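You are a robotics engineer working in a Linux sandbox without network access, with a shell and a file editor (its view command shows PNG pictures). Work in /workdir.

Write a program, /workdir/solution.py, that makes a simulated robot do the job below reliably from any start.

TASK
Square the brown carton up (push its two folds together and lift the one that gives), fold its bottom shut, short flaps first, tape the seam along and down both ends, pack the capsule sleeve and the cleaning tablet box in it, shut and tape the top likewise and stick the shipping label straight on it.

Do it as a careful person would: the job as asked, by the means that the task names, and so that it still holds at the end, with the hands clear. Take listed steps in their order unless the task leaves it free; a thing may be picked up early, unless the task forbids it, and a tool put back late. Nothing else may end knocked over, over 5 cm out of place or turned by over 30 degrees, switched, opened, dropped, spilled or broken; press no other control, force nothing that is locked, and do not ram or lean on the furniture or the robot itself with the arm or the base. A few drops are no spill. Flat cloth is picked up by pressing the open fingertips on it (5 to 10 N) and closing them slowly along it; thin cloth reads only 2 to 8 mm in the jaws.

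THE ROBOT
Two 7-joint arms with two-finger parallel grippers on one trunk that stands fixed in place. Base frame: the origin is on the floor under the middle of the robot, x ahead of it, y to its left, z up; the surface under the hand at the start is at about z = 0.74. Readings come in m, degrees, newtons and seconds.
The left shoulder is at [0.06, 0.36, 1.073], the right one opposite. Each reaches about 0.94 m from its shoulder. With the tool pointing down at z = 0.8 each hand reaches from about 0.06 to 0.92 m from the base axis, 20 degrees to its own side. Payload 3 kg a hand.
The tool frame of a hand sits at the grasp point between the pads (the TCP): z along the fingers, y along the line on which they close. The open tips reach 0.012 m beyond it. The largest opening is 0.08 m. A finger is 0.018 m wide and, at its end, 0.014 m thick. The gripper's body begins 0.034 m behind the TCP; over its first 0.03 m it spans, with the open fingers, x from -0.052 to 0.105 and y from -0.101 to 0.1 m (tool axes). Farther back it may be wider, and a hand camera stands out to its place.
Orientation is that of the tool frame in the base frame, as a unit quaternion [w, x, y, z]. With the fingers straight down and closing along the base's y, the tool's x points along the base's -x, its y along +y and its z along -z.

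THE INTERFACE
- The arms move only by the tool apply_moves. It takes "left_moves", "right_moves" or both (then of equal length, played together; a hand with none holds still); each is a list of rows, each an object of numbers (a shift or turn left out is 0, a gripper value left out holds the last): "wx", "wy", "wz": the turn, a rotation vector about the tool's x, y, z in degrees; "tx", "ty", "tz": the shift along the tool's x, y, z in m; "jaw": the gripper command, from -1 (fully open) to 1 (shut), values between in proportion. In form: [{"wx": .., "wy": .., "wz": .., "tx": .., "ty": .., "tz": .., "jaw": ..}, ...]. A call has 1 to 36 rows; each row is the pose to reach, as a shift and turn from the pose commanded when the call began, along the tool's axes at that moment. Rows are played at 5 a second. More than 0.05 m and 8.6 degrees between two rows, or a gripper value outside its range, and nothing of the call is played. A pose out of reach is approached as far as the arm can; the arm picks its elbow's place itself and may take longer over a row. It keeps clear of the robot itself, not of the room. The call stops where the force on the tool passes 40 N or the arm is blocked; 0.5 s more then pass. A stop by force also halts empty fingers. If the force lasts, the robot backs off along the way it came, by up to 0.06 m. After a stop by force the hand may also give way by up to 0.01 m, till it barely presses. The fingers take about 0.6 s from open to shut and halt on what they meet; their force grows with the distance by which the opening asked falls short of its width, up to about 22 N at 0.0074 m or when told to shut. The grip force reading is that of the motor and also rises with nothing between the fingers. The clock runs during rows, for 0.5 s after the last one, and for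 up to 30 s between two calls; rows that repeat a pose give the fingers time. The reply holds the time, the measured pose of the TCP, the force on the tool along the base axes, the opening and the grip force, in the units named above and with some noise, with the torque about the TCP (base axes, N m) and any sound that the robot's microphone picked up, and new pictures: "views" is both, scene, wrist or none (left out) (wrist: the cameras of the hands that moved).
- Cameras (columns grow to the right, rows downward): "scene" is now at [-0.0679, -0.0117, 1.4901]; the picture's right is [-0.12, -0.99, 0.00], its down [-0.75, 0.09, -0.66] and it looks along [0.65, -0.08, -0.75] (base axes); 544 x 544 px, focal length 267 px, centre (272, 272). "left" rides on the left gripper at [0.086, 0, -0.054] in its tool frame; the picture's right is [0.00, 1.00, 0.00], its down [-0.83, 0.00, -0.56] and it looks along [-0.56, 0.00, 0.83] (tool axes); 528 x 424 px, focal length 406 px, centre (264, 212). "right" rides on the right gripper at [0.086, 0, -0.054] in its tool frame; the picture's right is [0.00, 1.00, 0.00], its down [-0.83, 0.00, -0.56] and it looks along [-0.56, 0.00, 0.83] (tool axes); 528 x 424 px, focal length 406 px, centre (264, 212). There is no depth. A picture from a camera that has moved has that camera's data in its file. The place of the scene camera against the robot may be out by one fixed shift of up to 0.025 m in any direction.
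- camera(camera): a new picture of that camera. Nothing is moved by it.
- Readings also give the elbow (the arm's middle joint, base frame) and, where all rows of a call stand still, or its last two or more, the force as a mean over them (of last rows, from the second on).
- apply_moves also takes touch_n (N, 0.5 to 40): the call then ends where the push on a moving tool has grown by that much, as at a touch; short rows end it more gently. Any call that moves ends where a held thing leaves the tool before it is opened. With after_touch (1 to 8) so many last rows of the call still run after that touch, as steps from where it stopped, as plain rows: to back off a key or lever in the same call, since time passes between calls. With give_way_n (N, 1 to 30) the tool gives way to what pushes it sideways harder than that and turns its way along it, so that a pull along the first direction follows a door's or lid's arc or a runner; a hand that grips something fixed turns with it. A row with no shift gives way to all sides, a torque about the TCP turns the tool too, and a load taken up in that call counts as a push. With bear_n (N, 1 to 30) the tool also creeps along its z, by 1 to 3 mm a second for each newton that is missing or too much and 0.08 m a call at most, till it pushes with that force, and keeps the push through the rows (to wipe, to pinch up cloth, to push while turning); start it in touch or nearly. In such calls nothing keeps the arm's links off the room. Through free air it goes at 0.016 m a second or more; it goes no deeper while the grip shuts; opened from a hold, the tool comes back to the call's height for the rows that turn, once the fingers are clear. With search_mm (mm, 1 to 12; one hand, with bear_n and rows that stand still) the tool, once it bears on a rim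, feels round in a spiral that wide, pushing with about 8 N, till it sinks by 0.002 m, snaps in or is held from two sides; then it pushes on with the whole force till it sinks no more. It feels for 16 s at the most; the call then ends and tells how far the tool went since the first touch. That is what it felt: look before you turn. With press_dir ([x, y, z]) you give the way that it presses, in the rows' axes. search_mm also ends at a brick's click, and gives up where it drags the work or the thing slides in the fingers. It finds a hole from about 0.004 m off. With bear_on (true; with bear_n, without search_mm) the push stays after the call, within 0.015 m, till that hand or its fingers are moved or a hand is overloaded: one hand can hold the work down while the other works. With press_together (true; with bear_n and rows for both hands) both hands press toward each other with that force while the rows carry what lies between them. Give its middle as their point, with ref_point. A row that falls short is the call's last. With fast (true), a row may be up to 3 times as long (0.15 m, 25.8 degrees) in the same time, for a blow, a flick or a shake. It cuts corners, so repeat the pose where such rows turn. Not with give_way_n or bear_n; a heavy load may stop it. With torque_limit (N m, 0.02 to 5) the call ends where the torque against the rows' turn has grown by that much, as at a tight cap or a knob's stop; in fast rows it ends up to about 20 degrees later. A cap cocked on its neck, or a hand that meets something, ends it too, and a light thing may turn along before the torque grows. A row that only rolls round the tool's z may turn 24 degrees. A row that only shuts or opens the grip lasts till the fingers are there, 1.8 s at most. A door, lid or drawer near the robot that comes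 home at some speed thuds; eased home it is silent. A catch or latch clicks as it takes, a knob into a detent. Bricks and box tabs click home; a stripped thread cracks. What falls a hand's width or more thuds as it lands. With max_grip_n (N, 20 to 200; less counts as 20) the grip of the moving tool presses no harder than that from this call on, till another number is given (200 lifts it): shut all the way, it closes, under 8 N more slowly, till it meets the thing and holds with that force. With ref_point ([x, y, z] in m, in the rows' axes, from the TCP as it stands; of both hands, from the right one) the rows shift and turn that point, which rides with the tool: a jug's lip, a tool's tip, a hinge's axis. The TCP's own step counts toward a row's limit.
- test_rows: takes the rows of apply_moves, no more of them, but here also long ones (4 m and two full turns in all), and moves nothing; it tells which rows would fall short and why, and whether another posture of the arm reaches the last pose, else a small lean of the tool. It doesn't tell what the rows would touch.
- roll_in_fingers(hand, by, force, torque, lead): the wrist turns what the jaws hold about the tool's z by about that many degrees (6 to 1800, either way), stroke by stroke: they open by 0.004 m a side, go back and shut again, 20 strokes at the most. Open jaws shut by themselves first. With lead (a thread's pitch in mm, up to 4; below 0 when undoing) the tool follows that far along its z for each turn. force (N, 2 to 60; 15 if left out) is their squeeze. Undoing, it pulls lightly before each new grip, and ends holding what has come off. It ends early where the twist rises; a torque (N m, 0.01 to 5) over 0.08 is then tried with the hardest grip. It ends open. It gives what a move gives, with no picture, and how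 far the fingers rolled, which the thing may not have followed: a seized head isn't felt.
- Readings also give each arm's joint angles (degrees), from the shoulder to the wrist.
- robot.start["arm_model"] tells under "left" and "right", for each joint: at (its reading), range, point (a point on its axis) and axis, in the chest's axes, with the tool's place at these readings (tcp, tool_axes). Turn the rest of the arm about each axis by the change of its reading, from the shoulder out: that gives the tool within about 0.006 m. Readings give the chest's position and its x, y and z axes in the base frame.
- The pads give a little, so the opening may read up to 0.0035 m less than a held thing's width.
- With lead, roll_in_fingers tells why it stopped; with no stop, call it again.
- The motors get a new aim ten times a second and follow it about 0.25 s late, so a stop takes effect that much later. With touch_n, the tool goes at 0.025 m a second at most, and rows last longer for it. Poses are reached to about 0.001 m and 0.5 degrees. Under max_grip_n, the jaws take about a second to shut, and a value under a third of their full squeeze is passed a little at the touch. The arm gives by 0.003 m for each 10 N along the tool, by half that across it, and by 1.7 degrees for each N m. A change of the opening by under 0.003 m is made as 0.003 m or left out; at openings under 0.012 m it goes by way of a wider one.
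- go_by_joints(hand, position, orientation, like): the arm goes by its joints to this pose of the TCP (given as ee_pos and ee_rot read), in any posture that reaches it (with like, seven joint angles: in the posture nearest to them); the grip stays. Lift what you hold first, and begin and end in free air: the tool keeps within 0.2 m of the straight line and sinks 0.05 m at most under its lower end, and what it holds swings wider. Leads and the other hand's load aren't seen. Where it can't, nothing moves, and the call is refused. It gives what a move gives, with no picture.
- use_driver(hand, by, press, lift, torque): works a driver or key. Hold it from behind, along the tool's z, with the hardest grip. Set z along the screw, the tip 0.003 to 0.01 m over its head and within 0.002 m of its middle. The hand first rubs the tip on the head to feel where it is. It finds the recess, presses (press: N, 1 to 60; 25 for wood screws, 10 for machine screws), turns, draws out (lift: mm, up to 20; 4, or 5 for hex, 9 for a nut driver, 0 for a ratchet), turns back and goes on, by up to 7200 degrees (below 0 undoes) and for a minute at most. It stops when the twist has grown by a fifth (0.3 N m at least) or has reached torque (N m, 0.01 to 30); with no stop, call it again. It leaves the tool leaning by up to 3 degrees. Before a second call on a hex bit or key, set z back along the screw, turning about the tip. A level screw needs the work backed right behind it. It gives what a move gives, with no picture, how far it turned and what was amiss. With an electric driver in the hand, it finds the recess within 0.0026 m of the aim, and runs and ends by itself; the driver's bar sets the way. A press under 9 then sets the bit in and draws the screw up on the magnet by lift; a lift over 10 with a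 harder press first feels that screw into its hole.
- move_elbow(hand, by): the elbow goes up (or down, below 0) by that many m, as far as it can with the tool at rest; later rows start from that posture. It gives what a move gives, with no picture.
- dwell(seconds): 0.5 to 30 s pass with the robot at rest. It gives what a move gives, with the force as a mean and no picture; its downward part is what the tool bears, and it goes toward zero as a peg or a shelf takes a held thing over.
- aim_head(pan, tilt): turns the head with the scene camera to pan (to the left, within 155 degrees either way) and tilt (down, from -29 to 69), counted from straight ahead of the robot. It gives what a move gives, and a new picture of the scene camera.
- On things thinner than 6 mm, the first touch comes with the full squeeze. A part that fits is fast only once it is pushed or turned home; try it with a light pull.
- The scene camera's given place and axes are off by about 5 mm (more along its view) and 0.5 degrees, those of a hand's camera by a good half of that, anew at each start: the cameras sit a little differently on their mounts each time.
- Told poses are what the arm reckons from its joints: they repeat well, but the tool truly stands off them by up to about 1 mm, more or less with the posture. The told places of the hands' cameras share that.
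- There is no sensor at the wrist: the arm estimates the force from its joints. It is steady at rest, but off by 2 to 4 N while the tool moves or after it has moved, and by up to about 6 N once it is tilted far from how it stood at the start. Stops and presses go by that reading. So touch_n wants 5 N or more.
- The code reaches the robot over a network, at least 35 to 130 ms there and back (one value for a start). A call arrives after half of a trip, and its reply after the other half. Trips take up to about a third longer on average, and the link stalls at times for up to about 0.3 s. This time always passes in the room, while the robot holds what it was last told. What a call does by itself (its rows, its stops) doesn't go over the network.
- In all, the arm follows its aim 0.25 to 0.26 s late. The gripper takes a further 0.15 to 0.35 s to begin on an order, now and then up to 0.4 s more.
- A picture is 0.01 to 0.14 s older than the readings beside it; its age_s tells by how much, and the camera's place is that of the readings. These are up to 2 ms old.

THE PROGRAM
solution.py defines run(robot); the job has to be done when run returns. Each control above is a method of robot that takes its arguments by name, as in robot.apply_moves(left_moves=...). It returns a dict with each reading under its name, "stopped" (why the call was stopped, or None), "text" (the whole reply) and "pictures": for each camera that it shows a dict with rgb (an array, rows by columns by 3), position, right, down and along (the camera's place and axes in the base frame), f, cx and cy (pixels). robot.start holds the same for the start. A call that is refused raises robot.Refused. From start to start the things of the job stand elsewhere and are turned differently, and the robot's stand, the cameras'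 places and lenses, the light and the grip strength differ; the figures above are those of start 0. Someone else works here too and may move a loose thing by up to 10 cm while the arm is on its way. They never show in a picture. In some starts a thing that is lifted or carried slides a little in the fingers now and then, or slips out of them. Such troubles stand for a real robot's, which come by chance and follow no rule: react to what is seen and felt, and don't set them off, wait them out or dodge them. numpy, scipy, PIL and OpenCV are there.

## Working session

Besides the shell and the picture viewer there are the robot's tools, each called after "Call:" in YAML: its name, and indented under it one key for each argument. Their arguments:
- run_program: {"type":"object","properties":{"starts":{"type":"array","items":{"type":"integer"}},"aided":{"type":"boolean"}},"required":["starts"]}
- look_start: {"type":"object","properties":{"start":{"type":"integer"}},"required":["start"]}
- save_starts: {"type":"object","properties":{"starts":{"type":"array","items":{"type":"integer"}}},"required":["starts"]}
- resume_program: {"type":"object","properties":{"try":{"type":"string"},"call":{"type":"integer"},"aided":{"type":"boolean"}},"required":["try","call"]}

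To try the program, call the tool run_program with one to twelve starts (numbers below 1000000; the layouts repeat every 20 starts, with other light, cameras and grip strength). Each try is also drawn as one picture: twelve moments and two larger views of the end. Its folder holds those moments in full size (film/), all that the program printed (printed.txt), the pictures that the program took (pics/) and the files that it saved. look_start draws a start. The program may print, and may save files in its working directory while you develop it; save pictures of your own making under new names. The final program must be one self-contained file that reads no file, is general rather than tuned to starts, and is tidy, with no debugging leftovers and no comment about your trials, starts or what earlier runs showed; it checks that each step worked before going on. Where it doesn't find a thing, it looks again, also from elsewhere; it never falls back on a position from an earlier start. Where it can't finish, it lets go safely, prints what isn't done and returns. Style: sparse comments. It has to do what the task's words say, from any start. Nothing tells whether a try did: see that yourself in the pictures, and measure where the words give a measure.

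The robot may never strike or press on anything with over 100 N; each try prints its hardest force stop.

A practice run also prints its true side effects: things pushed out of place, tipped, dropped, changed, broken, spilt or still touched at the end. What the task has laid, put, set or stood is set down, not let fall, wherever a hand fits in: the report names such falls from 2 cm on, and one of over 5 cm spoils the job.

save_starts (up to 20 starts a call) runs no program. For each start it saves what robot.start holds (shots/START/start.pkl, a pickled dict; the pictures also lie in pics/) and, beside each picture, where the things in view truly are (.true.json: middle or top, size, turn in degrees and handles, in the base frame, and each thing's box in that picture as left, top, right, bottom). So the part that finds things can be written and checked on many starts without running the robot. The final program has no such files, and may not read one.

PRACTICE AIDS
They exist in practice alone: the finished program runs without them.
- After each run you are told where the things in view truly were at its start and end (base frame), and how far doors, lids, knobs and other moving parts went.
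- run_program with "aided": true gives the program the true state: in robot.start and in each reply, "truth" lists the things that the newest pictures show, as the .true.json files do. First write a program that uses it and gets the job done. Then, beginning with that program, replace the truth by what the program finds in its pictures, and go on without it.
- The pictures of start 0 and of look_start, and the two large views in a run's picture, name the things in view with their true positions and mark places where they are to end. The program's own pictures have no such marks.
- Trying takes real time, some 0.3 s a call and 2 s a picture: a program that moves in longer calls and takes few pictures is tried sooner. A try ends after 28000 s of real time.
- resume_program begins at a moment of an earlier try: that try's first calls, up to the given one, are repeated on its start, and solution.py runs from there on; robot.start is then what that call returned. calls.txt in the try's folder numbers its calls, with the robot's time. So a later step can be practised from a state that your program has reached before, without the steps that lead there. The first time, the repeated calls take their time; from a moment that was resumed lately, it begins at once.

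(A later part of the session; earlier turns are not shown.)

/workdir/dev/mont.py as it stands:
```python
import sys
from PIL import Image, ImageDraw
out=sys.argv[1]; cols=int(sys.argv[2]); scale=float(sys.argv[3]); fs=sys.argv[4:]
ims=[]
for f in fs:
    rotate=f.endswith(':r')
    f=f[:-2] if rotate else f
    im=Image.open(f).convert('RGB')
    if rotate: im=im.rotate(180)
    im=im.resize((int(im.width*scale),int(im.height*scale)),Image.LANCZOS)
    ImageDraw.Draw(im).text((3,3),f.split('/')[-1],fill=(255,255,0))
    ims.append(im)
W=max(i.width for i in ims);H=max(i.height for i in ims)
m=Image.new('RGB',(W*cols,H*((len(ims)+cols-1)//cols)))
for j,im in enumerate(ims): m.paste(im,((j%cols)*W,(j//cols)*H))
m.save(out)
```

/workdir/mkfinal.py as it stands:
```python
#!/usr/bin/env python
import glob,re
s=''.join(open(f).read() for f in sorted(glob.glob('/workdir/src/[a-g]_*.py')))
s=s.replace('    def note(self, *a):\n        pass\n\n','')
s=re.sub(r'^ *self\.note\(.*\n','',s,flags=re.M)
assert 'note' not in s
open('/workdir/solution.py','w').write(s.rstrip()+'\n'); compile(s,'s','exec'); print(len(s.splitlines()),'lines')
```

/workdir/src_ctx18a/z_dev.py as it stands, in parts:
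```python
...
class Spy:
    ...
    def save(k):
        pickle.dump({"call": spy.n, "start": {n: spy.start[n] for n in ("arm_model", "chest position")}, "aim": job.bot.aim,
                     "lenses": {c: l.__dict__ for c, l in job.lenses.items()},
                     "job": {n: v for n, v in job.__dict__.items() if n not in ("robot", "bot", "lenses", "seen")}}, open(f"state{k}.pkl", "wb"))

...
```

```bash
cd /workdir; python dev/mont.py /tmp/m.png 3 0.7 runs/137_start3003/pics/225_left.png runs/145_start4003/pics/227_left.png runs/138_start3011/pics/196_left.png; ./mkfinal.py; cp solution.py final_v6.py; grep -c . final_v6.py; grep -n -i -E "trial|debug|start [0-9]|run [0-9]|TODO|open\(" final_v6.py
```

```text
1758 lines
1421
```

View /tmp/m.png

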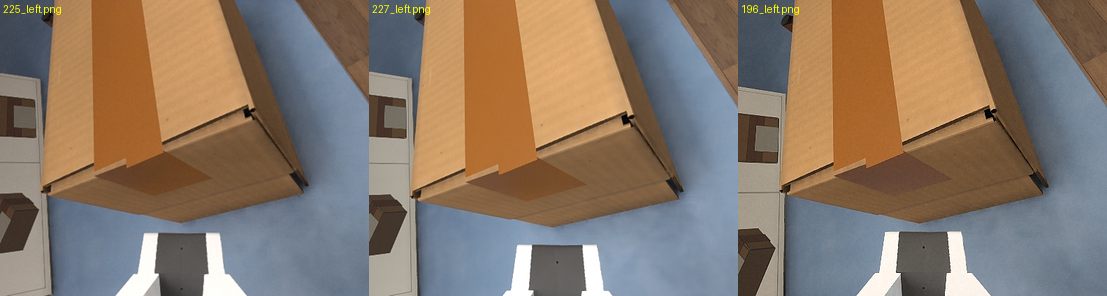

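Call:
run_program:
  starts: [6000,6001,6002,6003,6004,6005,6006,6007,6008,6009]

```text
start 6000: the program ran to its end; ended at 954 s after 372 calls; force stops 0; side effects: none; picture: runs/154_start6000/film.png
truly, at the start (base frame, m): brown carton middle [0.43, -0.103, 0.742], turned -95.0 degrees; capsule sleeve middle [0.685, -0.079, 0.76], turned 74.0 degrees; brown carton inside top [0.386, -0.099, 0.813], turned -95.0 degrees; cleaning tablet box middle [0.661, -0.278, 0.757], turned -146.0 degrees; shipping label middle [0.53, 0.156, 0.815], turned -104.0 degrees; label feeder middle [0.555, 0.15, 0.777], turned -104.0 degrees; brown carton back top flap middle [0.504, -0.249, 0.751], turned to 0.0 degrees (shut 90.0, open 0.0); brown carton back wall middle [0.418, -0.242, 0.751], turned to 178.0 degrees (shut 90.0, open 0.0); brown carton left top flap middle [0.515, -0.08, 0.748], turned to 0.0 degrees (shut 90.0, open 0.0); brown carton left wall middle [0.433, -0.073, 0.748], turned to 2.0 degrees (shut 90.0, open 0.0); brown carton back bottom flap middle [0.332, -0.235, 0.751], turned to 0.0 degrees (shut 90.0, open 0.0); brown carton front top flap middle [0.516, -0.11, 0.742], turned to 0.0 degrees (shut 90.0, open 0.0); brown carton left bottom flap middle [0.351, -0.066, 0.748], turned to 0.0 degrees (shut 90.0, open 0.0); red tape gun middle [0.567, -0.469, 0.769], turned -1.0 degrees; long dark post middle [0.615, 0.355, 0.832], turned -90.0 degrees; brown carton front bottom flap middle [0.344, -0.095, 0.742], turned to 0.0 degrees (shut 90.0, open 0.0)
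truly, at the end (base frame, m): brown carton middle [0.504, -0.16, 0.792], turned -90.0 degrees; shipping label middle [0.46, -0.155, 0.845], turned 0.0 degrees; brown carton right top flap middle [0.432, -0.227, 0.839], turned to 90.0 degrees (shut 90.0, open 0.0); long dark post middle [0.615, 0.355, 0.832], turned -90.0 degrees; long dark post middle [0.615, 0.405, 0.832], turned -90.0 degrees; pale shelf middle [0.42, 0.47, 0.745], turned -90.0 degrees; brown carton right wall middle [0.432, -0.262, 0.792], turned to 89.8 degrees (shut 90.0, open 0.0); brass thumb nut middle [0.535, 0.415, 0.75], turned -90.0 degrees; short pale post middle [0.615, 0.455, 0.818], turned -90.0 degrees; red tape gun middle [0.57, -0.47, 0.769], turned 0.0 degrees; brown carton back top flap middle [0.396, -0.161, 0.843], turned to 90.3 degrees (shut 90.0, open 0.0); short pale post middle [0.615, 0.505, 0.818], turned -90.0 degrees; folded orange t-shirt middle [0.522, -0.685, 0.791], turned -90.0 degrees; brown carton front top flap middle [0.468, -0.16, 0.843], turned to 90.3 degrees (shut 90.0, open 0.0); post rack middle [0.615, 0.43, 0.758], turned -90.0 degrees; folded orange t-shirt middle [0.522, -0.69, 0.771], turned -89.0 degrees
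truly, parts that move: brown carton back top flap turns from 90 (shut) to 0 (open) degrees: 0 at the start, -111.6 to 90.3 on the way, 90.3 at the end; brown carton back wall turns from 90 (shut) to 0 (open) degrees: 178 at the start, 47.9 to 178 on the way, 90.2 at the end; brown carton left top flap turns from 90 (shut) to 0 (open) degrees: 0 at the start, 0 to 135.8 on the way, 90 at the end; brown carton left wall turns from 90 (shut) to 0 (open) degrees: 2 at the start, 2 to 132.1 on the way, 89.8 at the end; brown carton back bottom flap turns from 90 (shut) to 0 (open) degrees: 0 at the start, -0.2 to 90.4 on the way, 90 at the end; brown carton front top flap turns from 90 (shut) to 0 (open) degrees: 0 at the start, -111 to 90.3 on the way, 90.3 at the end; brown carton left bottom flap turns from 90 (shut) to 0 (open) degrees: 0 at the start, 0 to 149.3 on the way, 89.7 at the end; brown carton front bottom flap turns from 90 (shut) to 0 (open) degrees: 0 at the start, -0.1 to 90.4 on the way, 90 at the end
The job is done.

start 6001: the program ran to its end; ended at 973 s after 375 calls; force stops 0; side effects: capsule sleeve was let fall 2 cm into its place; cleaning tablet box was let fall 3 cm into its place; picture: runs/154_start6001/film.png
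truly, at the start (base frame, m): capsule sleeve middle [0.601, 0.11, 0.76], turned -64.0 degrees; brown carton inside top [0.351, 0.055, 0.813], turned -68.0 degrees; cleaning tablet box middle [0.61, -0.183, 0.757], turned -57.0 degrees; shipping label middle [0.474, 0.31, 0.815], turned -96.0 degrees; long dark post middle [0.565, 0.455, 0.832], turned -90.0 degrees; label feeder middle [0.5, 0.307, 0.777], turned -96.0 degrees; long dark post middle [0.565, 0.505, 0.832], turned -90.0 degrees; brass thumb nut middle [0.485, 0.46, 0.75], turned -90.0 degrees; short pale post middle [0.565, 0.555, 0.818], turned -90.0 degrees; brass thumb nut middle [0.485, 0.515, 0.75], turned -90.0 degrees; post rack middle [0.565, 0.53, 0.758], turned -90.0 degrees; leaflet middle [0.801, -0.138, 0.873], turned -97.0 degrees; brown carton left top flap middle [0.457, 0.131, 0.748], turned to 0.0 degrees (shut 90.0, open 0.0); short pale post middle [0.565, 0.605, 0.818], turned -90.0 degrees; brown carton back top flap middle [0.525, -0.025, 0.751], turned to 0.0 degrees (shut 90.0, open 0.0); brown carton back wall middle [0.445, -0.058, 0.751], turned to 178.0 degrees (shut 90.0, open 0.0)
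truly, at the end (base frame, m): brown carton middle [0.5, -0.07, 0.792], turned -90.0 degrees; shipping label middle [0.456, -0.076, 0.845], turned 0.0 degrees; folded orange t-shirt middle [0.472, -0.585, 0.791], turned -90.0 degrees; long dark post middle [0.565, 0.455, 0.832], turned -90.0 degrees; label feeder middle [0.5, 0.308, 0.777], turned -96.0 degrees; red tape gun middle [0.425, -0.331, 0.769], turned 3.0 degrees; long dark post middle [0.565, 0.505, 0.832], turned -90.0 degrees; folded orange t-shirt middle [0.472, -0.59, 0.771], turned -89.0 degrees; folded orange t-shirt middle [0.471, -0.583, 0.75], turned -91.0 degrees; brass thumb nut middle [0.485, 0.515, 0.75], turned -90.0 degrees; short pale post middle [0.565, 0.555, 0.818], turned -90.0 degrees; pale shelf middle [0.37, 0.57, 0.745], turned -90.0 degrees; brown carton right top flap middle [0.428, -0.136, 0.839], turned to 90.0 degrees (shut 90.0, open 0.0); brown carton right wall middle [0.427, -0.172, 0.792], turned to 89.8 degrees (shut 90.0, open 0.0); post rack middle [0.565, 0.53, 0.758], turned -90.0 degrees; short pale post middle [0.565, 0.605, 0.818], turned -90.0 degrees
truly, parts that move: brown carton left top flap turns from 90 (shut) to 0 (open) degrees: 0 at the start, 0 to 136 on the way, 90 at the end; brown carton back top flap turns from 90 (shut) to 0 (open) degrees: 0 at the start, -111.7 to 90.3 on the way, 90.3 at the end; brown carton back wall turns from 90 (shut) to 0 (open) degrees: 178 at the start, 47.5 to 178 on the way, 90.2 at the end; brown carton left wall turns from 90 (shut) to 0 (open) degrees: 2 at the start, 2 to 132.5 on the way, 89.8 at the end; brown carton left bottom flap turns from 90 (shut) to 0 (open) degrees: 0 at the start, 0 to 149 on the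 way, 89.7 at the end; brown carton front bottom flap turns from 90 (shut) to 0 (open) degrees: 0 at the start, 0 to 90.4 on the way, 90 at the end; brown carton right bottom flap turns from 90 (shut) to 0 (open) degrees: -0 at the start, -0 to 91.9 on the way, 89.7 at the end; brown carton back bottom flap turns from 90 (shut) to 0 (open) degrees: 0 at the start, 0 to 90.4 on the way, 90 at the end
The job is done.

start 6002: the program ran to its end; ended at 1243 s after 502 calls; force stops 0; side effects: capsule sleeve was let fall 2 cm into its place; picture: runs/154_start6002/film.png
truly, at the start (base frame, m): brown carton middle [0.399, -0.198, 0.742], turned -83.0 degrees; capsule sleeve middle [0.585, -0.047, 0.76], turned -64.0 degrees; brown carton inside top [0.355, -0.203, 0.813], turned -83.0 degrees; cleaning tablet box middle [0.607, -0.299, 0.757], turned 63.0 degrees; shipping label middle [0.427, 0.176, 0.815], turned -120.0 degrees; label feeder middle [0.449, 0.163, 0.777], turned -120.0 degrees; brown carton back wall middle [0.416, -0.336, 0.751], turned to 178.0 degrees (shut 90.0, open 0.0); red tape gun middle [0.455, -0.5, 0.769], turned -1.0 degrees; brown carton back bottom flap middle [0.33, -0.347, 0.751], turned to 0.0 degrees (shut 90.0, open 0.0); brown carton back top flap middle [0.501, -0.326, 0.751], turned to 0.0 degrees (shut 90.0, open 0.0); long dark post middle [0.565, 0.305, 0.832], turned -90.0 degrees; brown carton front bottom flap middle [0.313, -0.208, 0.742], turned to 0.0 degrees (shut 90.0, open 0.0); brown carton front top flap middle [0.485, -0.187, 0.742], turned to 0.0 degrees (shut 90.0, open 0.0); brown carton left wall middle [0.395, -0.168, 0.748], turned to 2.0 degrees (shut 90.0, open 0.0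); long dark post middle [0.565, 0.355, 0.832], turned -90.0 degrees; brass thumb nut middle [0.485, 0.31, 0.75], turned -90.0 degrees
truly, at the end (base frame, m): brown carton middle [0.539, -0.157, 0.792], turned -86.0 degrees; shipping label middle [0.497, -0.158, 0.845], turned 5.0 degrees; long dark post middle [0.565, 0.355, 0.832], turned -90.0 degrees; long dark post middle [0.565, 0.305, 0.832], turned -90.0 degrees; red tape gun middle [0.452, -0.51, 0.769], turned 0.0 degrees; short pale post middle [0.565, 0.405, 0.818], turned -90.0 degrees; pale shelf middle [0.37, 0.42, 0.745], turned -90.0 degrees; short pale post middle [0.565, 0.455, 0.818], turned -90.0 degrees; brass thumb nut middle [0.485, 0.365, 0.75], turned -90.0 degrees; brass thumb nut middle [0.485, 0.31, 0.75], turned -90.0 degrees; brown carton right top flap middle [0.472, -0.229, 0.839], turned to 90.0 degrees (shut 90.0, open 0.0); brown carton right wall middle [0.475, -0.264, 0.792], turned to 89.8 degrees (shut 90.0, open 0.0); label feeder middle [0.449, 0.163, 0.777], turned -120.0 degrees; post rack middle [0.565, 0.38, 0.758], turned -90.0 degrees; small carafe middle [0.395, 0.565, 0.774], turned -90.0 degrees; brown carton back top flap middle [0.431, -0.165, 0.843], turned to 90.3 degrees (shut 90.0, open 0.0)
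truly, parts that move: brown carton back wall turns from 90 (shut) to 0 (open) degrees: 178 at the start, 47.8 to 178 on the way, 90.2 at the end; brown carton back bottom flap turns from 90 (shut) to 0 (open) degrees: 0 at the start, 0 to 90.4 on the way, 90 at the end; brown carton back top flap turns from 90 (shut) to 0 (open) degrees: 0 at the start, -110.8 to 90.3 on the way, 90.3 at the end; brown carton front bottom flap turns from 90 (shut) to 0 (open) degrees: 0 at the start, 0 to 90.4 on the way, 90 at the end; brown carton front top flap turns from 90 (shut) to 0 (open) degrees: 0 at the start, -111.1 to 90.3 on the way, 90.3 at the end; brown carton left wall turns from 90 (shut) to 0 (open) degrees: 2 at the start, 2 to 132.2 on the way, 89.8 at the end; brown carton left bottom flap turns from 90 (shut) to 0 (open) degrees: 0 at the start, 0 to 146.4 on the way, 89.7 at the end; brown carton left top flap turns from 90 (shut) to 0 (open) degrees: 0 at the start, 0 to 135 on the way, 90 at the end
Trouble in the step 'tape the bottom': the arm was stopped: stopped in row 4 (right hand): the held thing left the tool; the commanded pose is now the measured one
Trouble in the step 'tape the top': the arm was stopped: stopped in row 18 (right hand): the held thing left the tool; the commanded pose is now the measured one
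The job is done.

start 6003: the program ran to its end; ended at 965 s after 394 calls; force stops 0; side effects: none; picture: runs/154_start6003/film.png
truly, at the start (base frame, m): brown carton middle [0.47, 0.075, 0.742], turned -117.0 degrees; capsule sleeve middle [0.656, 0.066, 0.76], turned 103.0 degrees; brown carton inside top [0.43, 0.095, 0.813], turned -117.0 degrees; cleaning tablet box middle [0.574, -0.223, 0.757], turned -79.0 degrees; shipping label middle [0.632, 0.253, 0.815], turned -71.0 degrees; leaflet middle [0.825, -0.147, 0.873], turned -86.0 degrees; long dark post middle [0.615, 0.455, 0.832], turned -90.0 degrees; long dark post middle [0.615, 0.505, 0.832], turned -90.0 degrees; label feeder middle [0.657, 0.261, 0.777], turned -71.0 degrees; red tape gun middle [0.521, -0.382, 0.769], turned -4.0 degrees; brown carton back top flap middle [0.484, -0.089, 0.751], turned to 0.0 degrees (shut 90.0, open 0.0); brass thumb nut middle [0.535, 0.46, 0.75], turned -90.0 degrees; short pale post middle [0.615, 0.555, 0.818], turned -90.0 degrees; brown carton left bottom flap middle [0.41, 0.139, 0.748], turned to 0.0 degrees (shut 90.0, open 0.0); brass thumb nut middle [0.535, 0.515, 0.75], turned -90.0 degrees; brown carton left wall middle [0.483, 0.102, 0.748], turned to 2.0 degrees (shut 90.0, open 0.0)
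truly, at the end (base frame, m): brown carton middle [0.495, -0.065, 0.792], turned -92.0 degrees; shipping label middle [0.453, -0.06, 0.845], turned -1.0 degrees; folded orange t-shirt middle [0.522, -0.585, 0.791], turned -90.0 degrees; long dark post middle [0.615, 0.455, 0.832], turned -89.0 degrees; folded orange t-shirt middle [0.522, -0.59, 0.771], turned -89.0 degrees; red tape gun middle [0.525, -0.383, 0.769], turned -4.0 degrees; long dark post middle [0.615, 0.505, 0.832], turned -90.0 degrees; brass thumb nut middle [0.535, 0.46, 0.75], turned -90.0 degrees; folded orange t-shirt middle [0.521, -0.583, 0.75], turned -91.0 degrees; brass thumb nut middle [0.535, 0.515, 0.75], turned -90.0 degrees; pale shelf middle [0.42, 0.57, 0.745], turned -90.0 degrees; short pale post middle [0.615, 0.555, 0.818], turned -90.0 degrees; brown carton right top flap middle [0.421, -0.129, 0.839], turned to 90.0 degrees (shut 90.0, open 0.0); brown carton right wall middle [0.42, -0.165, 0.792], turned to 89.8 degrees (shut 90.0, open 0.0); label feeder middle [0.657, 0.261, 0.777], turned -71.0 degrees; brown carton left wall middle [0.427, 0.039, 0.792], turned to 89.8 degrees (shut 90.0, open 0.0)
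truly, parts that move: brown carton back top flap turns from 90 (shut) to 0 (open) degrees: 0 at the start, -111.5 to 90.3 on the way, 90.3 at the end; brown carton left bottom flap turns from 90 (shut) to 0 (open) degrees: 0 at the start, 0 to 151.4 on the way, 89.7 at the end; brown carton left wall turns from 90 (shut) to 0 (open) degrees: 2 at the start, 2 to 132.2 on the way, 89.8 at the end; brown carton front bottom flap turns from 90 (shut) to 0 (open) degrees: 0 at the start, 0 to 90.4 on the way, 90 at the end; brown carton back bottom flap turns from 90 (shut) to 0 (open) degrees: 0 at the start, 0 to 90.4 on the way, 90 at the end; brown carton right top flap turns from 90 (shut) to 0 (open) degrees: -0 at the start, -0 to 135.8 on the way, 90 at the end; brown carton right wall turns from 90 (shut) to 0 (open) degrees: 2 at the start, 2 to 89.9 on the way, 89.8 at the end; brown carton back wall turns from 90 (shut) to 0 (open) degrees: 178 at the start, 47.8 to 178 on the way, 90.2 at the end
Trouble in the step 'pack the capsule sleeve': the left hand met something
The job is done.

start 6004: the program ran to its end; ended at 1320 s after 513 calls; force stops 0; side effects: cleaning tablet box was let fall 3 cm into its place; picture: runs/154_start6004/film.png
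truly, at the start (base frame, m): capsule sleeve middle [0.433, 0.242, 0.76], turned 18.0 degrees; brown carton inside top [0.365, -0.022, 0.813], turned -75.0 degrees; cleaning tablet box middle [0.658, -0.224, 0.757], turned -37.0 degrees; shipping label middle [0.601, 0.171, 0.815], turned -115.0 degrees; label feeder middle [0.624, 0.16, 0.777], turned -115.0 degrees; long dark post middle [0.615, 0.455, 0.832], turned -90.0 degrees; red tape gun middle [0.567, -0.374, 0.769], turned -3.0 degrees; long dark post middle [0.615, 0.505, 0.832], turned -90.0 degrees; brown carton back top flap middle [0.528, -0.122, 0.751], turned to 0.0 degrees (shut 90.0, open 0.0); brown carton back wall middle [0.445, -0.145, 0.751], turned to 178.0 degrees (shut 90.0, open 0.0); leaflet middle [0.85, -0.055, 0.873], turned -84.0 degrees; short pale post middle [0.615, 0.555, 0.818], turned -90.0 degrees; brown carton left top flap middle [0.48, 0.041, 0.748], turned to 0.0 degrees (shut 90.0, open 0.0); post rack middle [0.615, 0.53, 0.758], turned -90.0 degrees; brown carton back bottom flap middle [0.361, -0.168, 0.751], turned to 0.0 degrees (shut 90.0, open 0.0); short pale post middle [0.615, 0.605, 0.818], turned -90.0 degrees
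truly, at the end (base frame, m): brown carton middle [0.502, -0.1, 0.792], turned -94.0 degrees; shipping label middle [0.459, -0.097, 0.845], turned -4.0 degrees; folded orange t-shirt middle [0.515, -0.629, 0.791], turned -102.0 degrees; long dark post middle [0.615, 0.455, 0.832], turned -90.0 degrees; folded orange t-shirt middle [0.521, -0.594, 0.771], turned -89.0 degrees; red tape gun middle [0.574, -0.465, 0.794], turned 24.0 degrees; long dark post middle [0.615, 0.505, 0.832], turned -90.0 degrees; folded orange t-shirt middle [0.521, -0.585, 0.75], turned -92.0 degrees; brown carton right top flap middle [0.426, -0.161, 0.839], turned to 90.0 degrees (shut 90.0, open 0.0); brown carton right wall middle [0.423, -0.196, 0.792], turned to 89.8 degrees (shut 90.0, open 0.0); pale shelf middle [0.42, 0.57, 0.745], turned -90.0 degrees; short pale post middle [0.615, 0.555, 0.818], turned -90.0 degrees; post rack middle [0.615, 0.53, 0.758], turned -90.0 degrees; short pale post middle [0.615, 0.605, 0.818], turned -90.0 degrees; label feeder middle [0.624, 0.16, 0.777], turned -115.0 degrees; brown carton back top flap middle [0.394, -0.092, 0.843], turned to 90.3 degrees (shut 90.0, open 0.0)
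truly, parts that move: brown carton back top flap turns from 90 (shut) to 0 (open) degrees: 0 at the start, -111.5 to 90.4 on the way, 90.3 at the end; brown carton back wall turns from 90 (shut) to 0 (open) degrees: 178 at the start, 47.5 to 178 on the way, 90.2 at the end; brown carton left top flap turns from 90 (shut) to 0 (open) degrees: 0 at the start, 0 to 135.4 on the way, 90 at the end; brown carton back bottom flap turns from 90 (shut) to 0 (open) degrees: 0 at the start, 0 to 90.4 on the way, 90 at the end; brown carton left wall turns from 90 (shut) to 0 (open) degrees: 2 at the start, 2 to 132.5 on the way, 89.8 at the end; brown carton left bottom flap turns from 90 (shut) to 0 (open) degrees: 0 at the start, 0 to 150.4 on the way, 89.7 at the end; brown carton right wall turns from 90 (shut) to 0 (open) degrees: 2 at the start, 2 to 89.9 on the way, 89.8 at the end; brown carton front top flap turns from 90 (shut) to 0 (open) degrees: 0 at the start, -111.2 to 90.4 on the way, 90.3 at the end
Trouble in the step 'tape the top': the arm was stopped: stopped in row 6 (right hand): the held thing left the tool; the commanded pose is now the measured one
Trouble in the step 'tape the top': the arm was stopped: stopped in row 12 (right hand): the held thing left the tool; the commanded pose is now the measured one
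Trouble in the step 'tape the top': the tape gun is out of reach
Trouble in the step 'tape the top': the tape gun is out of reach
Not done: put the tape gun back

start 6005: the program ran to its end; ended at 928 s after 367 calls; force stops 0; side effects: capsule sleeve was let fall 2 cm into its place; cleaning tablet box was let fall 3 cm into its place; picture: runs/154_start6005/film.png
truly, at the start (base frame, m): brown carton middle [0.424, -0.146, 0.742], turned -84.0 degrees; capsule sleeve middle [0.49, 0.011, 0.76], turned -178.0 degrees; brown carton inside top [0.38, -0.151, 0.813], turned -84.0 degrees; cleaning tablet box middle [0.643, -0.125, 0.757], turned -69.0 degrees; shipping label middle [0.685, 0.177, 0.815], turned -102.0 degrees; brown carton back top flap middle [0.524, -0.277, 0.751], turned to 0.0 degrees (shut 90.0, open 0.0); brown carton back wall middle [0.438, -0.286, 0.751], turned to 178.0 degrees (shut 90.0, open 0.0); red tape gun middle [0.494, -0.471, 0.769], turned 2.0 degrees; brown carton back bottom flap middle [0.352, -0.294, 0.751], turned to 0.0 degrees (shut 90.0, open 0.0); brown carton left top flap middle [0.503, -0.108, 0.748], turned to 0.0 degrees (shut 90.0, open 0.0); brown carton left wall middle [0.421, -0.116, 0.748], turned to 2.0 degrees (shut 90.0, open 0.0); brown carton front top flap middle [0.51, -0.138, 0.742], turned to 0.0 degrees (shut 90.0, open 0.0); label feeder middle [0.711, 0.171, 0.777], turned -102.0 degrees; brown carton left bottom flap middle [0.339, -0.125, 0.748], turned to 0.0 degrees (shut 90.0, open 0.0); brown carton front bottom flap middle [0.338, -0.155, 0.742], turned to 0.0 degrees (shut 90.0, open 0.0); long dark post middle [0.615, 0.355, 0.832], turned -90.0 degrees
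truly, at the end (base frame, m): brown carton middle [0.504, -0.092, 0.792], turned -90.0 degrees; shipping label middle [0.459, -0.096, 0.845], turned 1.0 degrees; red tape gun middle [0.496, -0.472, 0.769], turned 4.0 degrees; long dark post middle [0.615, 0.355, 0.832], turned -90.0 degrees; long dark post middle [0.615, 0.405, 0.832], turned -90.0 degrees; pale shelf middle [0.42, 0.47, 0.745], turned -90.0 degrees; brass thumb nut middle [0.535, 0.36, 0.75], turned -90.0 degrees; brass thumb nut middle [0.535, 0.415, 0.75], turned -90.0 degrees; short pale post middle [0.615, 0.455, 0.818], turned -90.0 degrees; short pale post middle [0.615, 0.505, 0.818], turned -90.0 degrees; folded orange t-shirt middle [0.522, -0.685, 0.791], turned -90.0 degrees; brown carton right top flap middle [0.432, -0.158, 0.839], turned to 90.0 degrees (shut 90.0, open 0.0); brown carton right wall middle [0.432, -0.193, 0.792], turned to 89.8 degrees (shut 90.0, open 0.0); post rack middle [0.615, 0.43, 0.758], turned -90.0 degrees; folded orange t-shirt middle [0.522, -0.69, 0.771], turned -89.0 degrees; small carafe middle [0.445, 0.615, 0.774], turned -90.0 degrees
truly, parts that move: brown carton back top flap turns from 90 (shut) to 0 (open) degrees: 0 at the start, -111.4 to 90.3 on the way, 90.3 at the end; brown carton back wall turns from 90 (shut) to 0 (open) degrees: 178 at the start, 47.5 to 178 on the way, 90.2 at the end; brown carton back bottom flap turns from 90 (shut) to 0 (open) degrees: 0 at the start, 0 to 90.4 on the way, 90 at the end; brown carton left top flap turns from 90 (shut) to 0 (open) degrees: 0 at the start, 0 to 135.1 on the way, 90 at the end; brown carton left wall turns from 90 (shut) to 0 (open) degrees: 2 at the start, 2 to 132.5 on the way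, 89.8 at the end; brown carton front top flap turns from 90 (shut) to 0 (open) degrees: 0 at the start, -111.8 to 90.3 on the way, 90.3 at the end; brown carton left bottom flap turns from 90 (shut) to 0 (open) degrees: 0 at the start, 0 to 150 on the way, 89.7 at the end; brown carton front bottom flap turns from 90 (shut) to 0 (open) degrees: 0 at the start, 0 to 90.4 on the way, 90 at the end
The job is done.

start 6006: the program ran to its end; ended at 685 s after 259 calls; force stops 0; side effects: none; picture: runs/154_start6006/film.png
truly, at the start (base frame, m): capsule sleeve middle [0.608, -0.057, 0.76], turned 70.0 degrees; brown carton inside top [0.355, -0.085, 0.813], turned -105.0 degrees; cleaning tablet box middle [0.575, -0.263, 0.757], turned -141.0 degrees; shipping label middle [0.416, 0.271, 0.815], turned -129.0 degrees; red tape gun middle [0.584, -0.427, 0.769], turned 0.0 degrees; brown carton back top flap middle [0.444, -0.254, 0.751], turned to 0.0 degrees (shut 90.0, open 0.0); leaflet middle [0.81, -0.038, 0.873], turned -94.0 degrees; label feeder middle [0.437, 0.254, 0.777], turned -129.0 degrees; long dark post middle [0.565, 0.405, 0.832], turned -90.0 degrees; brown carton front top flap middle [0.481, -0.119, 0.742], turned to 0.0 degrees (shut 90.0, open 0.0); brown carton back wall middle [0.36, -0.231, 0.751], turned to 178.0 degrees (shut 90.0, open 0.0); brown carton left top flap middle [0.485, -0.089, 0.748], turned to 0.0 degrees (shut 90.0, open 0.0); brown carton left wall middle [0.406, -0.067, 0.748], turned to 2.0 degrees (shut 90.0, open 0.0); long dark post middle [0.565, 0.455, 0.832], turned -90.0 degrees; brown carton back bottom flap middle [0.277, -0.208, 0.751], turned to 0.0 degrees (shut 90.0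, open 0.0); brown carton left bottom flap middle [0.326, -0.045, 0.748], turned to 0.0 degrees (shut 90.0, open 0.0)
truly, at the end (base frame, m): brown carton middle [0.357, -0.108, 0.861], turned -89.0 degrees; capsule sleeve middle [0.6, 0.24, 0.76], turned 31.0 degrees; brown carton inside top [0.429, -0.107, 0.906], turned -89.0 degrees; cleaning tablet box middle [0.34, -0.44, 0.757], turned -150.0 degrees; shipping label middle [0.416, 0.271, 0.815], turned -129.0 degrees; long dark post middle [0.565, 0.405, 0.832], turned -90.0 degrees; label feeder middle [0.437, 0.254, 0.777], turned -129.0 degrees; long dark post middle [0.565, 0.455, 0.832], turned -90.0 degrees; brown carton right bottom flap middle [0.431, -0.176, 0.908], turned to 90.9 degrees (shut 90.0, open 0.0); folded orange t-shirt middle [0.469, -0.644, 0.791], turned -93.0 degrees; short pale post middle [0.565, 0.505, 0.818], turned -90.0 degrees; folded orange t-shirt middle [0.472, -0.64, 0.771], turned -89.0 degrees; pale shelf middle [0.37, 0.52, 0.745], turned -90.0 degrees; folded orange t-shirt middle [0.47, -0.634, 0.75], turned -91.0 degrees; short pale post middle [0.565, 0.555, 0.818], turned -90.0 degrees; red tape gun middle [0.581, -0.513, 0.767], turned -9.0 degrees
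truly, parts that move: brown carton back top flap turns from 90 (shut) to 0 (open) degrees: 0 at the start, 0 to 1.5 on the way, 0.4 at the end; brown carton front top flap turns from 90 (shut) to 0 (open) degrees: 0 at the start, 0 to 1.2 on the way, 1.1 at the end; brown carton back wall turns from 90 (shut) to 0 (open) degrees: 178 at the start, 47.6 to 178 on the way, 92.8 at the end; brown carton left top flap turns from 90 (shut) to 0 (open) degrees: 0 at the start, 0 to 0 on the way, -0 at the end; brown carton left wall turns from 90 (shut) to 0 (open) degrees: 2 at the start, 2 to 132.4 on the way, 87.2 at the end; brown carton back bottom flap turns from 90 (shut) to 0 (open) degrees: 0 at the start, 0 to 90 on the way, 53 at the end; brown carton left bottom flap turns from 90 (shut) to 0 (open) degrees: 0 at the start, 0 to 151 on the way, 91.6 at the end; brown carton right wall turns from 90 (shut) to 0 (open) degrees: 2 at the start, 2 to 88.6 on the way, 87.2 at the end
Trouble in the step 'tape the bottom': the arm was stopped: stopped in row 8 (right hand): the held thing left the tool; the commanded pose is now the measured one
Trouble in the step 'tape the bottom': the tape gun is out of reach
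Trouble in the step 'tape the bottom': the tape gun is out of reach
Trouble in the step 'tape the bottom': the tape gun is out of reach
Trouble in the step 'tape the bottom': the tape gun is out of reach
Trouble in the step 'tape the bottom': the tape gun is out of reach
Trouble in the step 'tape the bottom': the tape gun is out of reach
Trouble in the step 'tape the bottom': the tape gun is out of reach
Not done: tape the bottom; lay the carton on its side; stand it upright; spread the top's long flaps; pack the capsule sleeve; pack the tablet box; fold the top's short flaps; fold the top's long flaps; tape the top; stick the label on

start 6007: the program ran to its end; ended at 970 s after 388 calls; force stops 0; side effects: none; picture: runs/154_start6007/film.png
truly, at the start (base frame, m): capsule sleeve middle [0.584, 0.012, 0.76], turned -70.0 degrees; brown carton inside top [0.341, -0.098, 0.813], turned -79.0 degrees; cleaning tablet box middle [0.628, -0.201, 0.757], turned -69.0 degrees; shipping label middle [0.424, 0.202, 0.815], turned -102.0 degrees; brown carton back top flap middle [0.497, -0.21, 0.751], turned to 0.0 degrees (shut 90.0, open 0.0); brown carton back wall middle [0.412, -0.227, 0.751], turned to 178.0 degrees (shut 90.0, open 0.0); red tape gun middle [0.443, -0.42, 0.769], turned 5.0 degrees; brown carton back bottom flap middle [0.327, -0.243, 0.751], turned to 0.0 degrees (shut 90.0, open 0.0); label feeder middle [0.449, 0.197, 0.777], turned -102.0 degrees; long dark post middle [0.565, 0.405, 0.832], turned -90.0 degrees; brown carton front top flap middle [0.47, -0.073, 0.742], turned to 0.0 degrees (shut 90.0, open 0.0); brown carton left top flap middle [0.46, -0.044, 0.748], turned to 0.0 degrees (shut 90.0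, open 0.0); brown carton left wall middle [0.379, -0.06, 0.748], turned to 2.0 degrees (shut 90.0, open 0.0); brown carton front bottom flap middle [0.3, -0.106, 0.742], turned to 0.0 degrees (shut 90.0, open 0.0); long dark post middle [0.565, 0.455, 0.832], turned -90.0 degrees; brown carton left bottom flap middle [0.298, -0.076, 0.748], turned to 0.0 degrees (shut 90.0, open 0.0)
truly, at the end (base frame, m): brown carton middle [0.513, -0.123, 0.792], turned -94.0 degrees; shipping label middle [0.47, -0.115, 0.845], turned -3.0 degrees; long dark post middle [0.565, 0.405, 0.832], turned -90.0 degrees; red tape gun middle [0.444, -0.418, 0.769], turned 5.0 degrees; long dark post middle [0.565, 0.455, 0.832], turned -90.0 degrees; brass thumb nut middle [0.485, 0.41, 0.75], turned -90.0 degrees; folded orange t-shirt middle [0.472, -0.635, 0.791], turned -90.0 degrees; label feeder middle [0.449, 0.197, 0.777], turned -102.0 degrees; short pale post middle [0.565, 0.505, 0.818], turned -90.0 degrees; brass thumb nut middle [0.485, 0.465, 0.75], turned -90.0 degrees; folded orange t-shirt middle [0.472, -0.64, 0.771], turned -89.0 degrees; pale shelf middle [0.37, 0.52, 0.745], turned -90.0 degrees; brown carton right top flap middle [0.437, -0.184, 0.839], turned to 90.0 degrees (shut 90.0, open 0.0); brown carton right wall middle [0.435, -0.219, 0.792], turned to 89.8 degrees (shut 90.0, open 0.0); folded orange t-shirt middle [0.471, -0.633, 0.75], turned -91.0 degrees; short pale post middle [0.565, 0.555, 0.818], turned -90.0 degrees
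truly, parts that move: brown carton back top flap turns from 90 (shut) to 0 (open) degrees: 0 at the start, -112 to 90.3 on the way, 90.3 at the end; brown carton back wall turns from 90 (shut) to 0 (open) degrees: 178 at the start, 47.6 to 178 on the way, 90.2 at the end; brown carton back bottom flap turns from 90 (shut) to 0 (open) degrees: 0 at the start, 0 to 90.4 on the way, 90 at the end; brown carton front top flap turns from 90 (shut) to 0 (open) degrees: 0 at the start, -111.6 to 90.3 on the way, 90.3 at the end; brown carton left top flap turns from 90 (shut) to 0 (open) degrees: 0 at the start, 0 to 135.5 on the way, 90 at the end; brown carton left wall turns from 90 (shut) to 0 (open) degrees: 2 at the start, 2 to 132.4 on the way, 89.8 at the end; brown carton front bottom flap turns from 90 (shut) to 0 (open) degrees: 0 at the start, 0 to 90.4 on the way, 90 at the end; brown carton left bottom flap turns from 90 (shut) to 0 (open) degrees: 0 at the start, 0 to 147.9 on the way, 89.7 at the end
The job is done.

start 6008: the program ran to its end; ended at 967 s after 386 calls; force stops 0; side effects: cleaning tablet box was let fall 3 cm into its place; picture: runs/154_start6008/film.png
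truly, at the start (base frame, m): capsule sleeve middle [0.59, 0.075, 0.76], turned 122.0 degrees; brown carton inside top [0.362, 0.036, 0.813], turned -99.0 degrees; cleaning tablet box middle [0.684, -0.082, 0.757], turned 78.0 degrees; shipping label middle [0.585, 0.302, 0.815], turned -95.0 degrees; brown carton back top flap middle [0.47, -0.122, 0.751], turned to 0.0 degrees (shut 90.0, open 0.0); label feeder middle [0.611, 0.3, 0.777], turned -95.0 degrees; brown carton front top flap middle [0.491, 0.016, 0.742], turned to 0.0 degrees (shut 90.0, open 0.0); red tape gun middle [0.546, -0.328, 0.769], turned 4.0 degrees; brown carton left top flap middle [0.492, 0.046, 0.748], turned to 0.0 degrees (shut 90.0, open 0.0); brown carton back wall middle [0.385, -0.109, 0.751], turned to 178.0 degrees (shut 90.0, open 0.0); long dark post middle [0.615, 0.505, 0.832], turned -90.0 degrees; brown carton left wall middle [0.411, 0.059, 0.748], turned to 2.0 degrees (shut 90.0, open 0.0); long dark post middle [0.615, 0.555, 0.832], turned -90.0 degrees; leaflet middle [0.866, 0.085, 0.873], turned -97.0 degrees; brown carton back bottom flap middle [0.3, -0.096, 0.751], turned to 0.0 degrees (shut 90.0, open 0.0); brass thumb nut middle [0.535, 0.51, 0.75], turned -90.0 degrees
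truly, at the end (base frame, m): brown carton middle [0.483, -0.053, 0.792], turned -91.0 degrees; shipping label middle [0.442, -0.051, 0.845], turned -1.0 degrees; folded orange t-shirt middle [0.522, -0.535, 0.791], turned -90.0 degrees; folded orange t-shirt middle [0.522, -0.54, 0.771], turned -89.0 degrees; folded orange t-shirt middle [0.521, -0.533, 0.75], turned -91.0 degrees; long dark post middle [0.615, 0.505, 0.832], turned -90.0 degrees; label feeder middle [0.611, 0.3, 0.777], turned -95.0 degrees; red tape gun middle [0.55, -0.327, 0.769], turned 5.0 degrees; long dark post middle [0.615, 0.555, 0.832], turned -90.0 degrees; brown carton right wall middle [0.409, -0.153, 0.792], turned to 89.8 degrees (shut 90.0, open 0.0); brown carton right top flap middle [0.41, -0.118, 0.839], turned to 90.0 degrees (shut 90.0, open 0.0); pale shelf middle [0.42, 0.62, 0.745], turned -90.0 degrees; brown carton left wall middle [0.414, 0.05, 0.792], turned to 89.8 degrees (shut 90.0, open 0.0); brown carton left top flap middle [0.413, 0.015, 0.839], turned to 90.0 degrees (shut 90.0, open 0.0); short pale post middle [0.615, 0.605, 0.818], turned -90.0 degrees; post rack middle [0.615, 0.58, 0.758], turned -90.0 degrees
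truly, parts that move: brown carton back top flap turns from 90 (shut) to 0 (open) degrees: 0 at the start, -112.1 to 90.3 on the way, 90.3 at the end; brown carton front top flap turns from 90 (shut) to 0 (open) degrees: 0 at the start, -110.8 to 90.3 on the way, 90.3 at the end; brown carton left top flap turns from 90 (shut) to 0 (open) degrees: 0 at the start, 0 to 135.6 on the way, 90 at the end; brown carton back wall turns from 90 (shut) to 0 (open) degrees: 178 at the start, 48.2 to 178 on the way, 90.2 at the end; brown carton left wall turns from 90 (shut) to 0 (open) degrees: 2 at the start, 2 to 131.8 on the way, 89.8 at the end; brown carton back bottom flap turns from 90 (shut) to 0 (open) degrees: 0 at the start, 0 to 90.4 on the way, 90 at the end; brown carton left bottom flap turns from 90 (shut) to 0 (open) degrees: 0 at the start, 0 to 151.2 on the way, 89.7 at the end; brown carton front bottom flap turns from 90 (shut) to 0 (open) degrees: 0 at the start, 0 to 90.4 on the way, 90 at the end
The job is done.

start 6009: the program ran to its end; ended at 957 s after 378 calls; force stops 0; side effects: capsule sleeve was let fall 2 cm into its place; cleaning tablet box was let fall 3 cm into its place; picture: runs/154_start6009/film.png
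truly, at the start (base frame, m): capsule sleeve middle [0.553, -0.036, 0.76], turned -96.0 degrees; brown carton inside top [0.35, -0.05, 0.813], turned -90.0 degrees; cleaning tablet box middle [0.594, -0.161, 0.757], turned -174.0 degrees; shipping label middle [0.545, 0.21, 0.815], turned -90.0 degrees; long dark post middle [0.565, 0.405, 0.832], turned -90.0 degrees; label feeder middle [0.571, 0.21, 0.777], turned -90.0 degrees; brown carton back top flap middle [0.481, -0.19, 0.751], turned to 0.0 degrees (shut 90.0, open 0.0); long dark post middle [0.565, 0.455, 0.832], turned -90.0 degrees; brown carton back wall middle [0.395, -0.19, 0.751], turned to 178.0 degrees (shut 90.0, open 0.0); red tape gun middle [0.459, -0.426, 0.769], turned 10.0 degrees; leaflet middle [0.769, -0.12, 0.873], turned -90.0 degrees; brown carton front top flap middle [0.481, -0.05, 0.742], turned to 0.0 degrees (shut 90.0, open 0.0); short pale post middle [0.565, 0.505, 0.818], turned -90.0 degrees; brown carton left top flap middle [0.477, -0.02, 0.748], turned to 0.0 degrees (shut 90.0, open 0.0); brown carton back bottom flap middle [0.309, -0.19, 0.751], turned to 0.0 degrees (shut 90.0, open 0.0); brass thumb nut middle [0.485, 0.41, 0.75], turned -90.0 degrees
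truly, at the end (base frame, m): brown carton middle [0.515, -0.092, 0.792], turned -84.0 degrees; shipping label middle [0.471, -0.093, 0.845], turned 7.0 degrees; long dark post middle [0.565, 0.405, 0.832], turned -90.0 degrees; long dark post middle [0.565, 0.455, 0.832], turned -90.0 degrees; red tape gun middle [0.463, -0.423, 0.769], turned 10.0 degrees; brass thumb nut middle [0.485, 0.41, 0.75], turned -90.0 degrees; folded orange t-shirt middle [0.472, -0.635, 0.791], turned -90.0 degrees; short pale post middle [0.565, 0.505, 0.818], turned -90.0 degrees; brass thumb nut middle [0.485, 0.465, 0.75], turned -90.0 degrees; folded orange t-shirt middle [0.472, -0.64, 0.771], turned -89.0 degrees; pale shelf middle [0.37, 0.52, 0.745], turned -90.0 degrees; folded orange t-shirt middle [0.471, -0.633, 0.75], turned -91.0 degrees; short pale post middle [0.565, 0.555, 0.818], turned -90.0 degrees; label feeder middle [0.571, 0.21, 0.777], turned -90.0 degrees; brown carton right top flap middle [0.451, -0.166, 0.839], turned to 90.0 degrees (shut 90.0, open 0.0); post rack middle [0.565, 0.48, 0.758], turned -90.0 degrees
truly, parts that move: brown carton back top flap turns from 90 (shut) to 0 (open) degrees: 0 at the start, -111.1 to 90.3 on the way, 90.3 at the end; brown carton back wall turns from 90 (shut) to 0 (open) degrees: 178 at the start, 47.5 to 178 on the way, 90.2 at the end; brown carton front top flap turns from 90 (shut) to 0 (open) degrees: 0 at the start, -112 to 90.3 on the way, 90.3 at the end; brown carton left top flap turns from 90 (shut) to 0 (open) degrees: 0 at the start, 0 to 136 on the way, 90 at the end; brown carton back bottom flap turns from 90 (shut) to 0 (open) degrees: 0 at the start, 0 to 90.4 on the way, 90 at the end; brown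 carton right wall turns from 90 (shut) to 0 (open) degrees: 2 at the start, 2 to 89.9 on the way, 89.8 at the end; brown carton left wall turns from 90 (shut) to 0 (open) degrees: 2 at the start, 2 to 132.5 on the way, 89.8 at the end; brown carton front bottom flap turns from 90 (shut) to 0 (open) degrees: 0 at the start, 0 to 90.4 on the way, 90 at the end
The job is done.
```

```bash
cd /workdir; for s in 6004 6006; do ls runs/154_start$s/pics | grep png | tail -32 | tr '\n' ' '; echo; ls runs/154_start$s/film | tr '\n' ' '; echo; done; awk 'NR>=135{printf "%s:%s:%s ", $1,$2,substr($4,1,3)}' runs/154_start6006/calls.txt | cut -c1-900; sed -n '/^def fit_fallen_gun/,$p' src/c_vision.py
```

```text
352_right.png 357_right.png 361_right.png 375_right.png 377_right.png 379_right.png 384_right.png 400_right.png 402_right.png 404_right.png 408_right.png 414_left.png 419_right.png 424_left.png 430_right.png 471_left.png 476_right.png 478_right.png 483_right.png 488_right.png 497_left.png 502_right.png 504_right.png 506_right.png 510_right.png 515_left.png 517_left.png 522_left.png 523_right.png 526_left.png 534_right.png 563_left.png 
00_0s.png 01_50s.png 02_78s.png 03_118s.png 04_195s.png 05_293s.png 06_380s.png 07_535s.png 08_783s.png 09_1037s.png 10_1151s.png 11_1320s.png 
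188_right.png 193_right.png 199_left.png 204_right.png 206_right.png 208_right.png 213_right.png 218_left.png 224_right.png 226_right.png 228_right.png 232_right.png 238_left.png 243_right.png 245_right.png 247_right.png 252_right.png 257_left.png 260_right.png 263_right.png 265_right.png 269_right.png 273_left.png 276_right.png 278_right.png 280_right.png 284_right.png 288_left.png 291_right.png 293_right.png 295_right.png 299_right.png 
00_0s.png 01_30s.png 02_56s.png 03_82s.png 04_111s.png 05_147s.png 06_194s.png 07_270s.png 08_356s.png 09_454s.png 10_573s.png 11_685s.png 
135:363.0:app 136:365.5:app 137:367.6:app 138:369.8:app 139:371.0:app 140:374.7:go_ 141:375.9:app 142:378.1:app 143:379.3:app 144:381.2:go_ 145:383.8:app 146:383.9:cam 147:385.6:app 148:387.9:go_ 149:389.0:app 150:390.6:app 151:390.6:cam 152:393.9:app 153:393.9:cam 154:399.1:app 155:399.1:cam 156:400.4:app 157:401.7:app 158:408.6:go_ 159:411.0:app 160:411.0:cam 161:425.1:app 162:426.3:app 163:428.2:go_ 164:430.7:app 165:430.8:cam 166:432.5:app 167:434.8:go_ 168:435.9:app 169:437.3:app 170:437.4:cam 171:440.6:app 172:440.7:cam 173:445.8:app 174:445.8:cam 175:447.1:app 176:454.0:go_ 177:456.2:app 178:456.2:cam 179:470.2:app 180:471.4:app 181:473.2:go_ 182:475.8:app 183:475.8:cam 184:477.6:app 185:479.7:go_ 186:480.9:app 187:482.3:app 188:482.3:cam 189:485.6:app 190:485.6:cam 191:490.8:app 192:490.8:cam 193:492.1:app 194:498.9:go_ 195:501.1:app 196:501.2:cam 197:514.8:app 198:516.0:app 199:
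def fit_fallen_gun(views, carton, place, edge):
    """Finds how the gun lies from the red of its handle and hub, and the table that its head hides. Also gives the match."""
    (handle, hub), head, room = gun_shape(), gun_body()[1:], Room(solid(carton[:1], place))
    images = [(np.maximum(view.evidence("red"), np.float32(view.draw(carton, place)) - 1), np.float32(view.table)) for view in views]
    corners = np.vstack([handle, *head])

    def reds(view, lie):
        over, under = np.linalg.norm(fallen(V(GUN_Z + 1, GUN_Z - 1)[:, None] * Z, lie) - view.eye, axis=1)
        parts = (handle, hub) if over < under else (np.minimum(handle, (0.05, 1, 1)), hub[hub[:, 1] > 0.039] - 0.051 * Z)
        return [fallen(part, lie) for part in parts]

    def score(lie):
        hiding, points = [fallen(part, lie) for part in head], fallen(corners, lie)
        seen = sum(view.total(red, reds(view, lie)) - 0.3 * view.total(table, hiding) for view, (red, table) in zip(views, images))
        return seen - 2e5 * max(0, TABLE - 0.008 - points[:, 2].min(), -0.015 - room.clearance(points), edge + 0.02 - hiding[0][:, 0].mean())

    def best(guesses, stride=V(0.012, 0.012, 8, 0.012, 8, 24)):
        return max((climb(score, guess, stride, 2) for guess in sorted(guesses, key=score)[-7:]), key=lambda result: result[1])[0]

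    guesses = []
    for pitch, roll in ((-21, -90), (-8, 90), *itertools.product((-20, 0, 12, 25, 40), (0, 180))):
        z = TABLE - fallen(corners, (0, 0, 0, 0, pitch, roll))[:, 2].min()
        guesses += [V(*at[:2], yaw, z, pitch, roll) for view in views for at in view.blobs("red", z, 0.0006) for yaw in range(0, 360, 15)]
    if not guesses:
        return None, 0.0
    x, y, yaw, z, pitch, roll = best(guesses)
    lie = best([V(x, y, yaw + 90 - 90 * s, z, s * pitch, roll + turn) for s in (1, -1) for turn in (0, 90, 180, 270)])
    lie = climb(score, lie, (0.006, 0.006, 4, 0.006, 4, 12), 4)[0]
    return lie, sorted(view.match("red", reds(view, lie)[:1], (0, 0, 0)) for view in views)[-2]
```

```bash
cd /workdir; python - <<'E'
from PIL import Image
m=Image.new('RGB',(1300,800))
for i,s in enumerate((6006,6004)):
    im=Image.open(f'runs/154_start{s}/film.png'); m.paste(im.crop((0,600,1280,1000)),(0,400*i))
m.save('/tmp/m.png')
E
```

```text
(no output)
```

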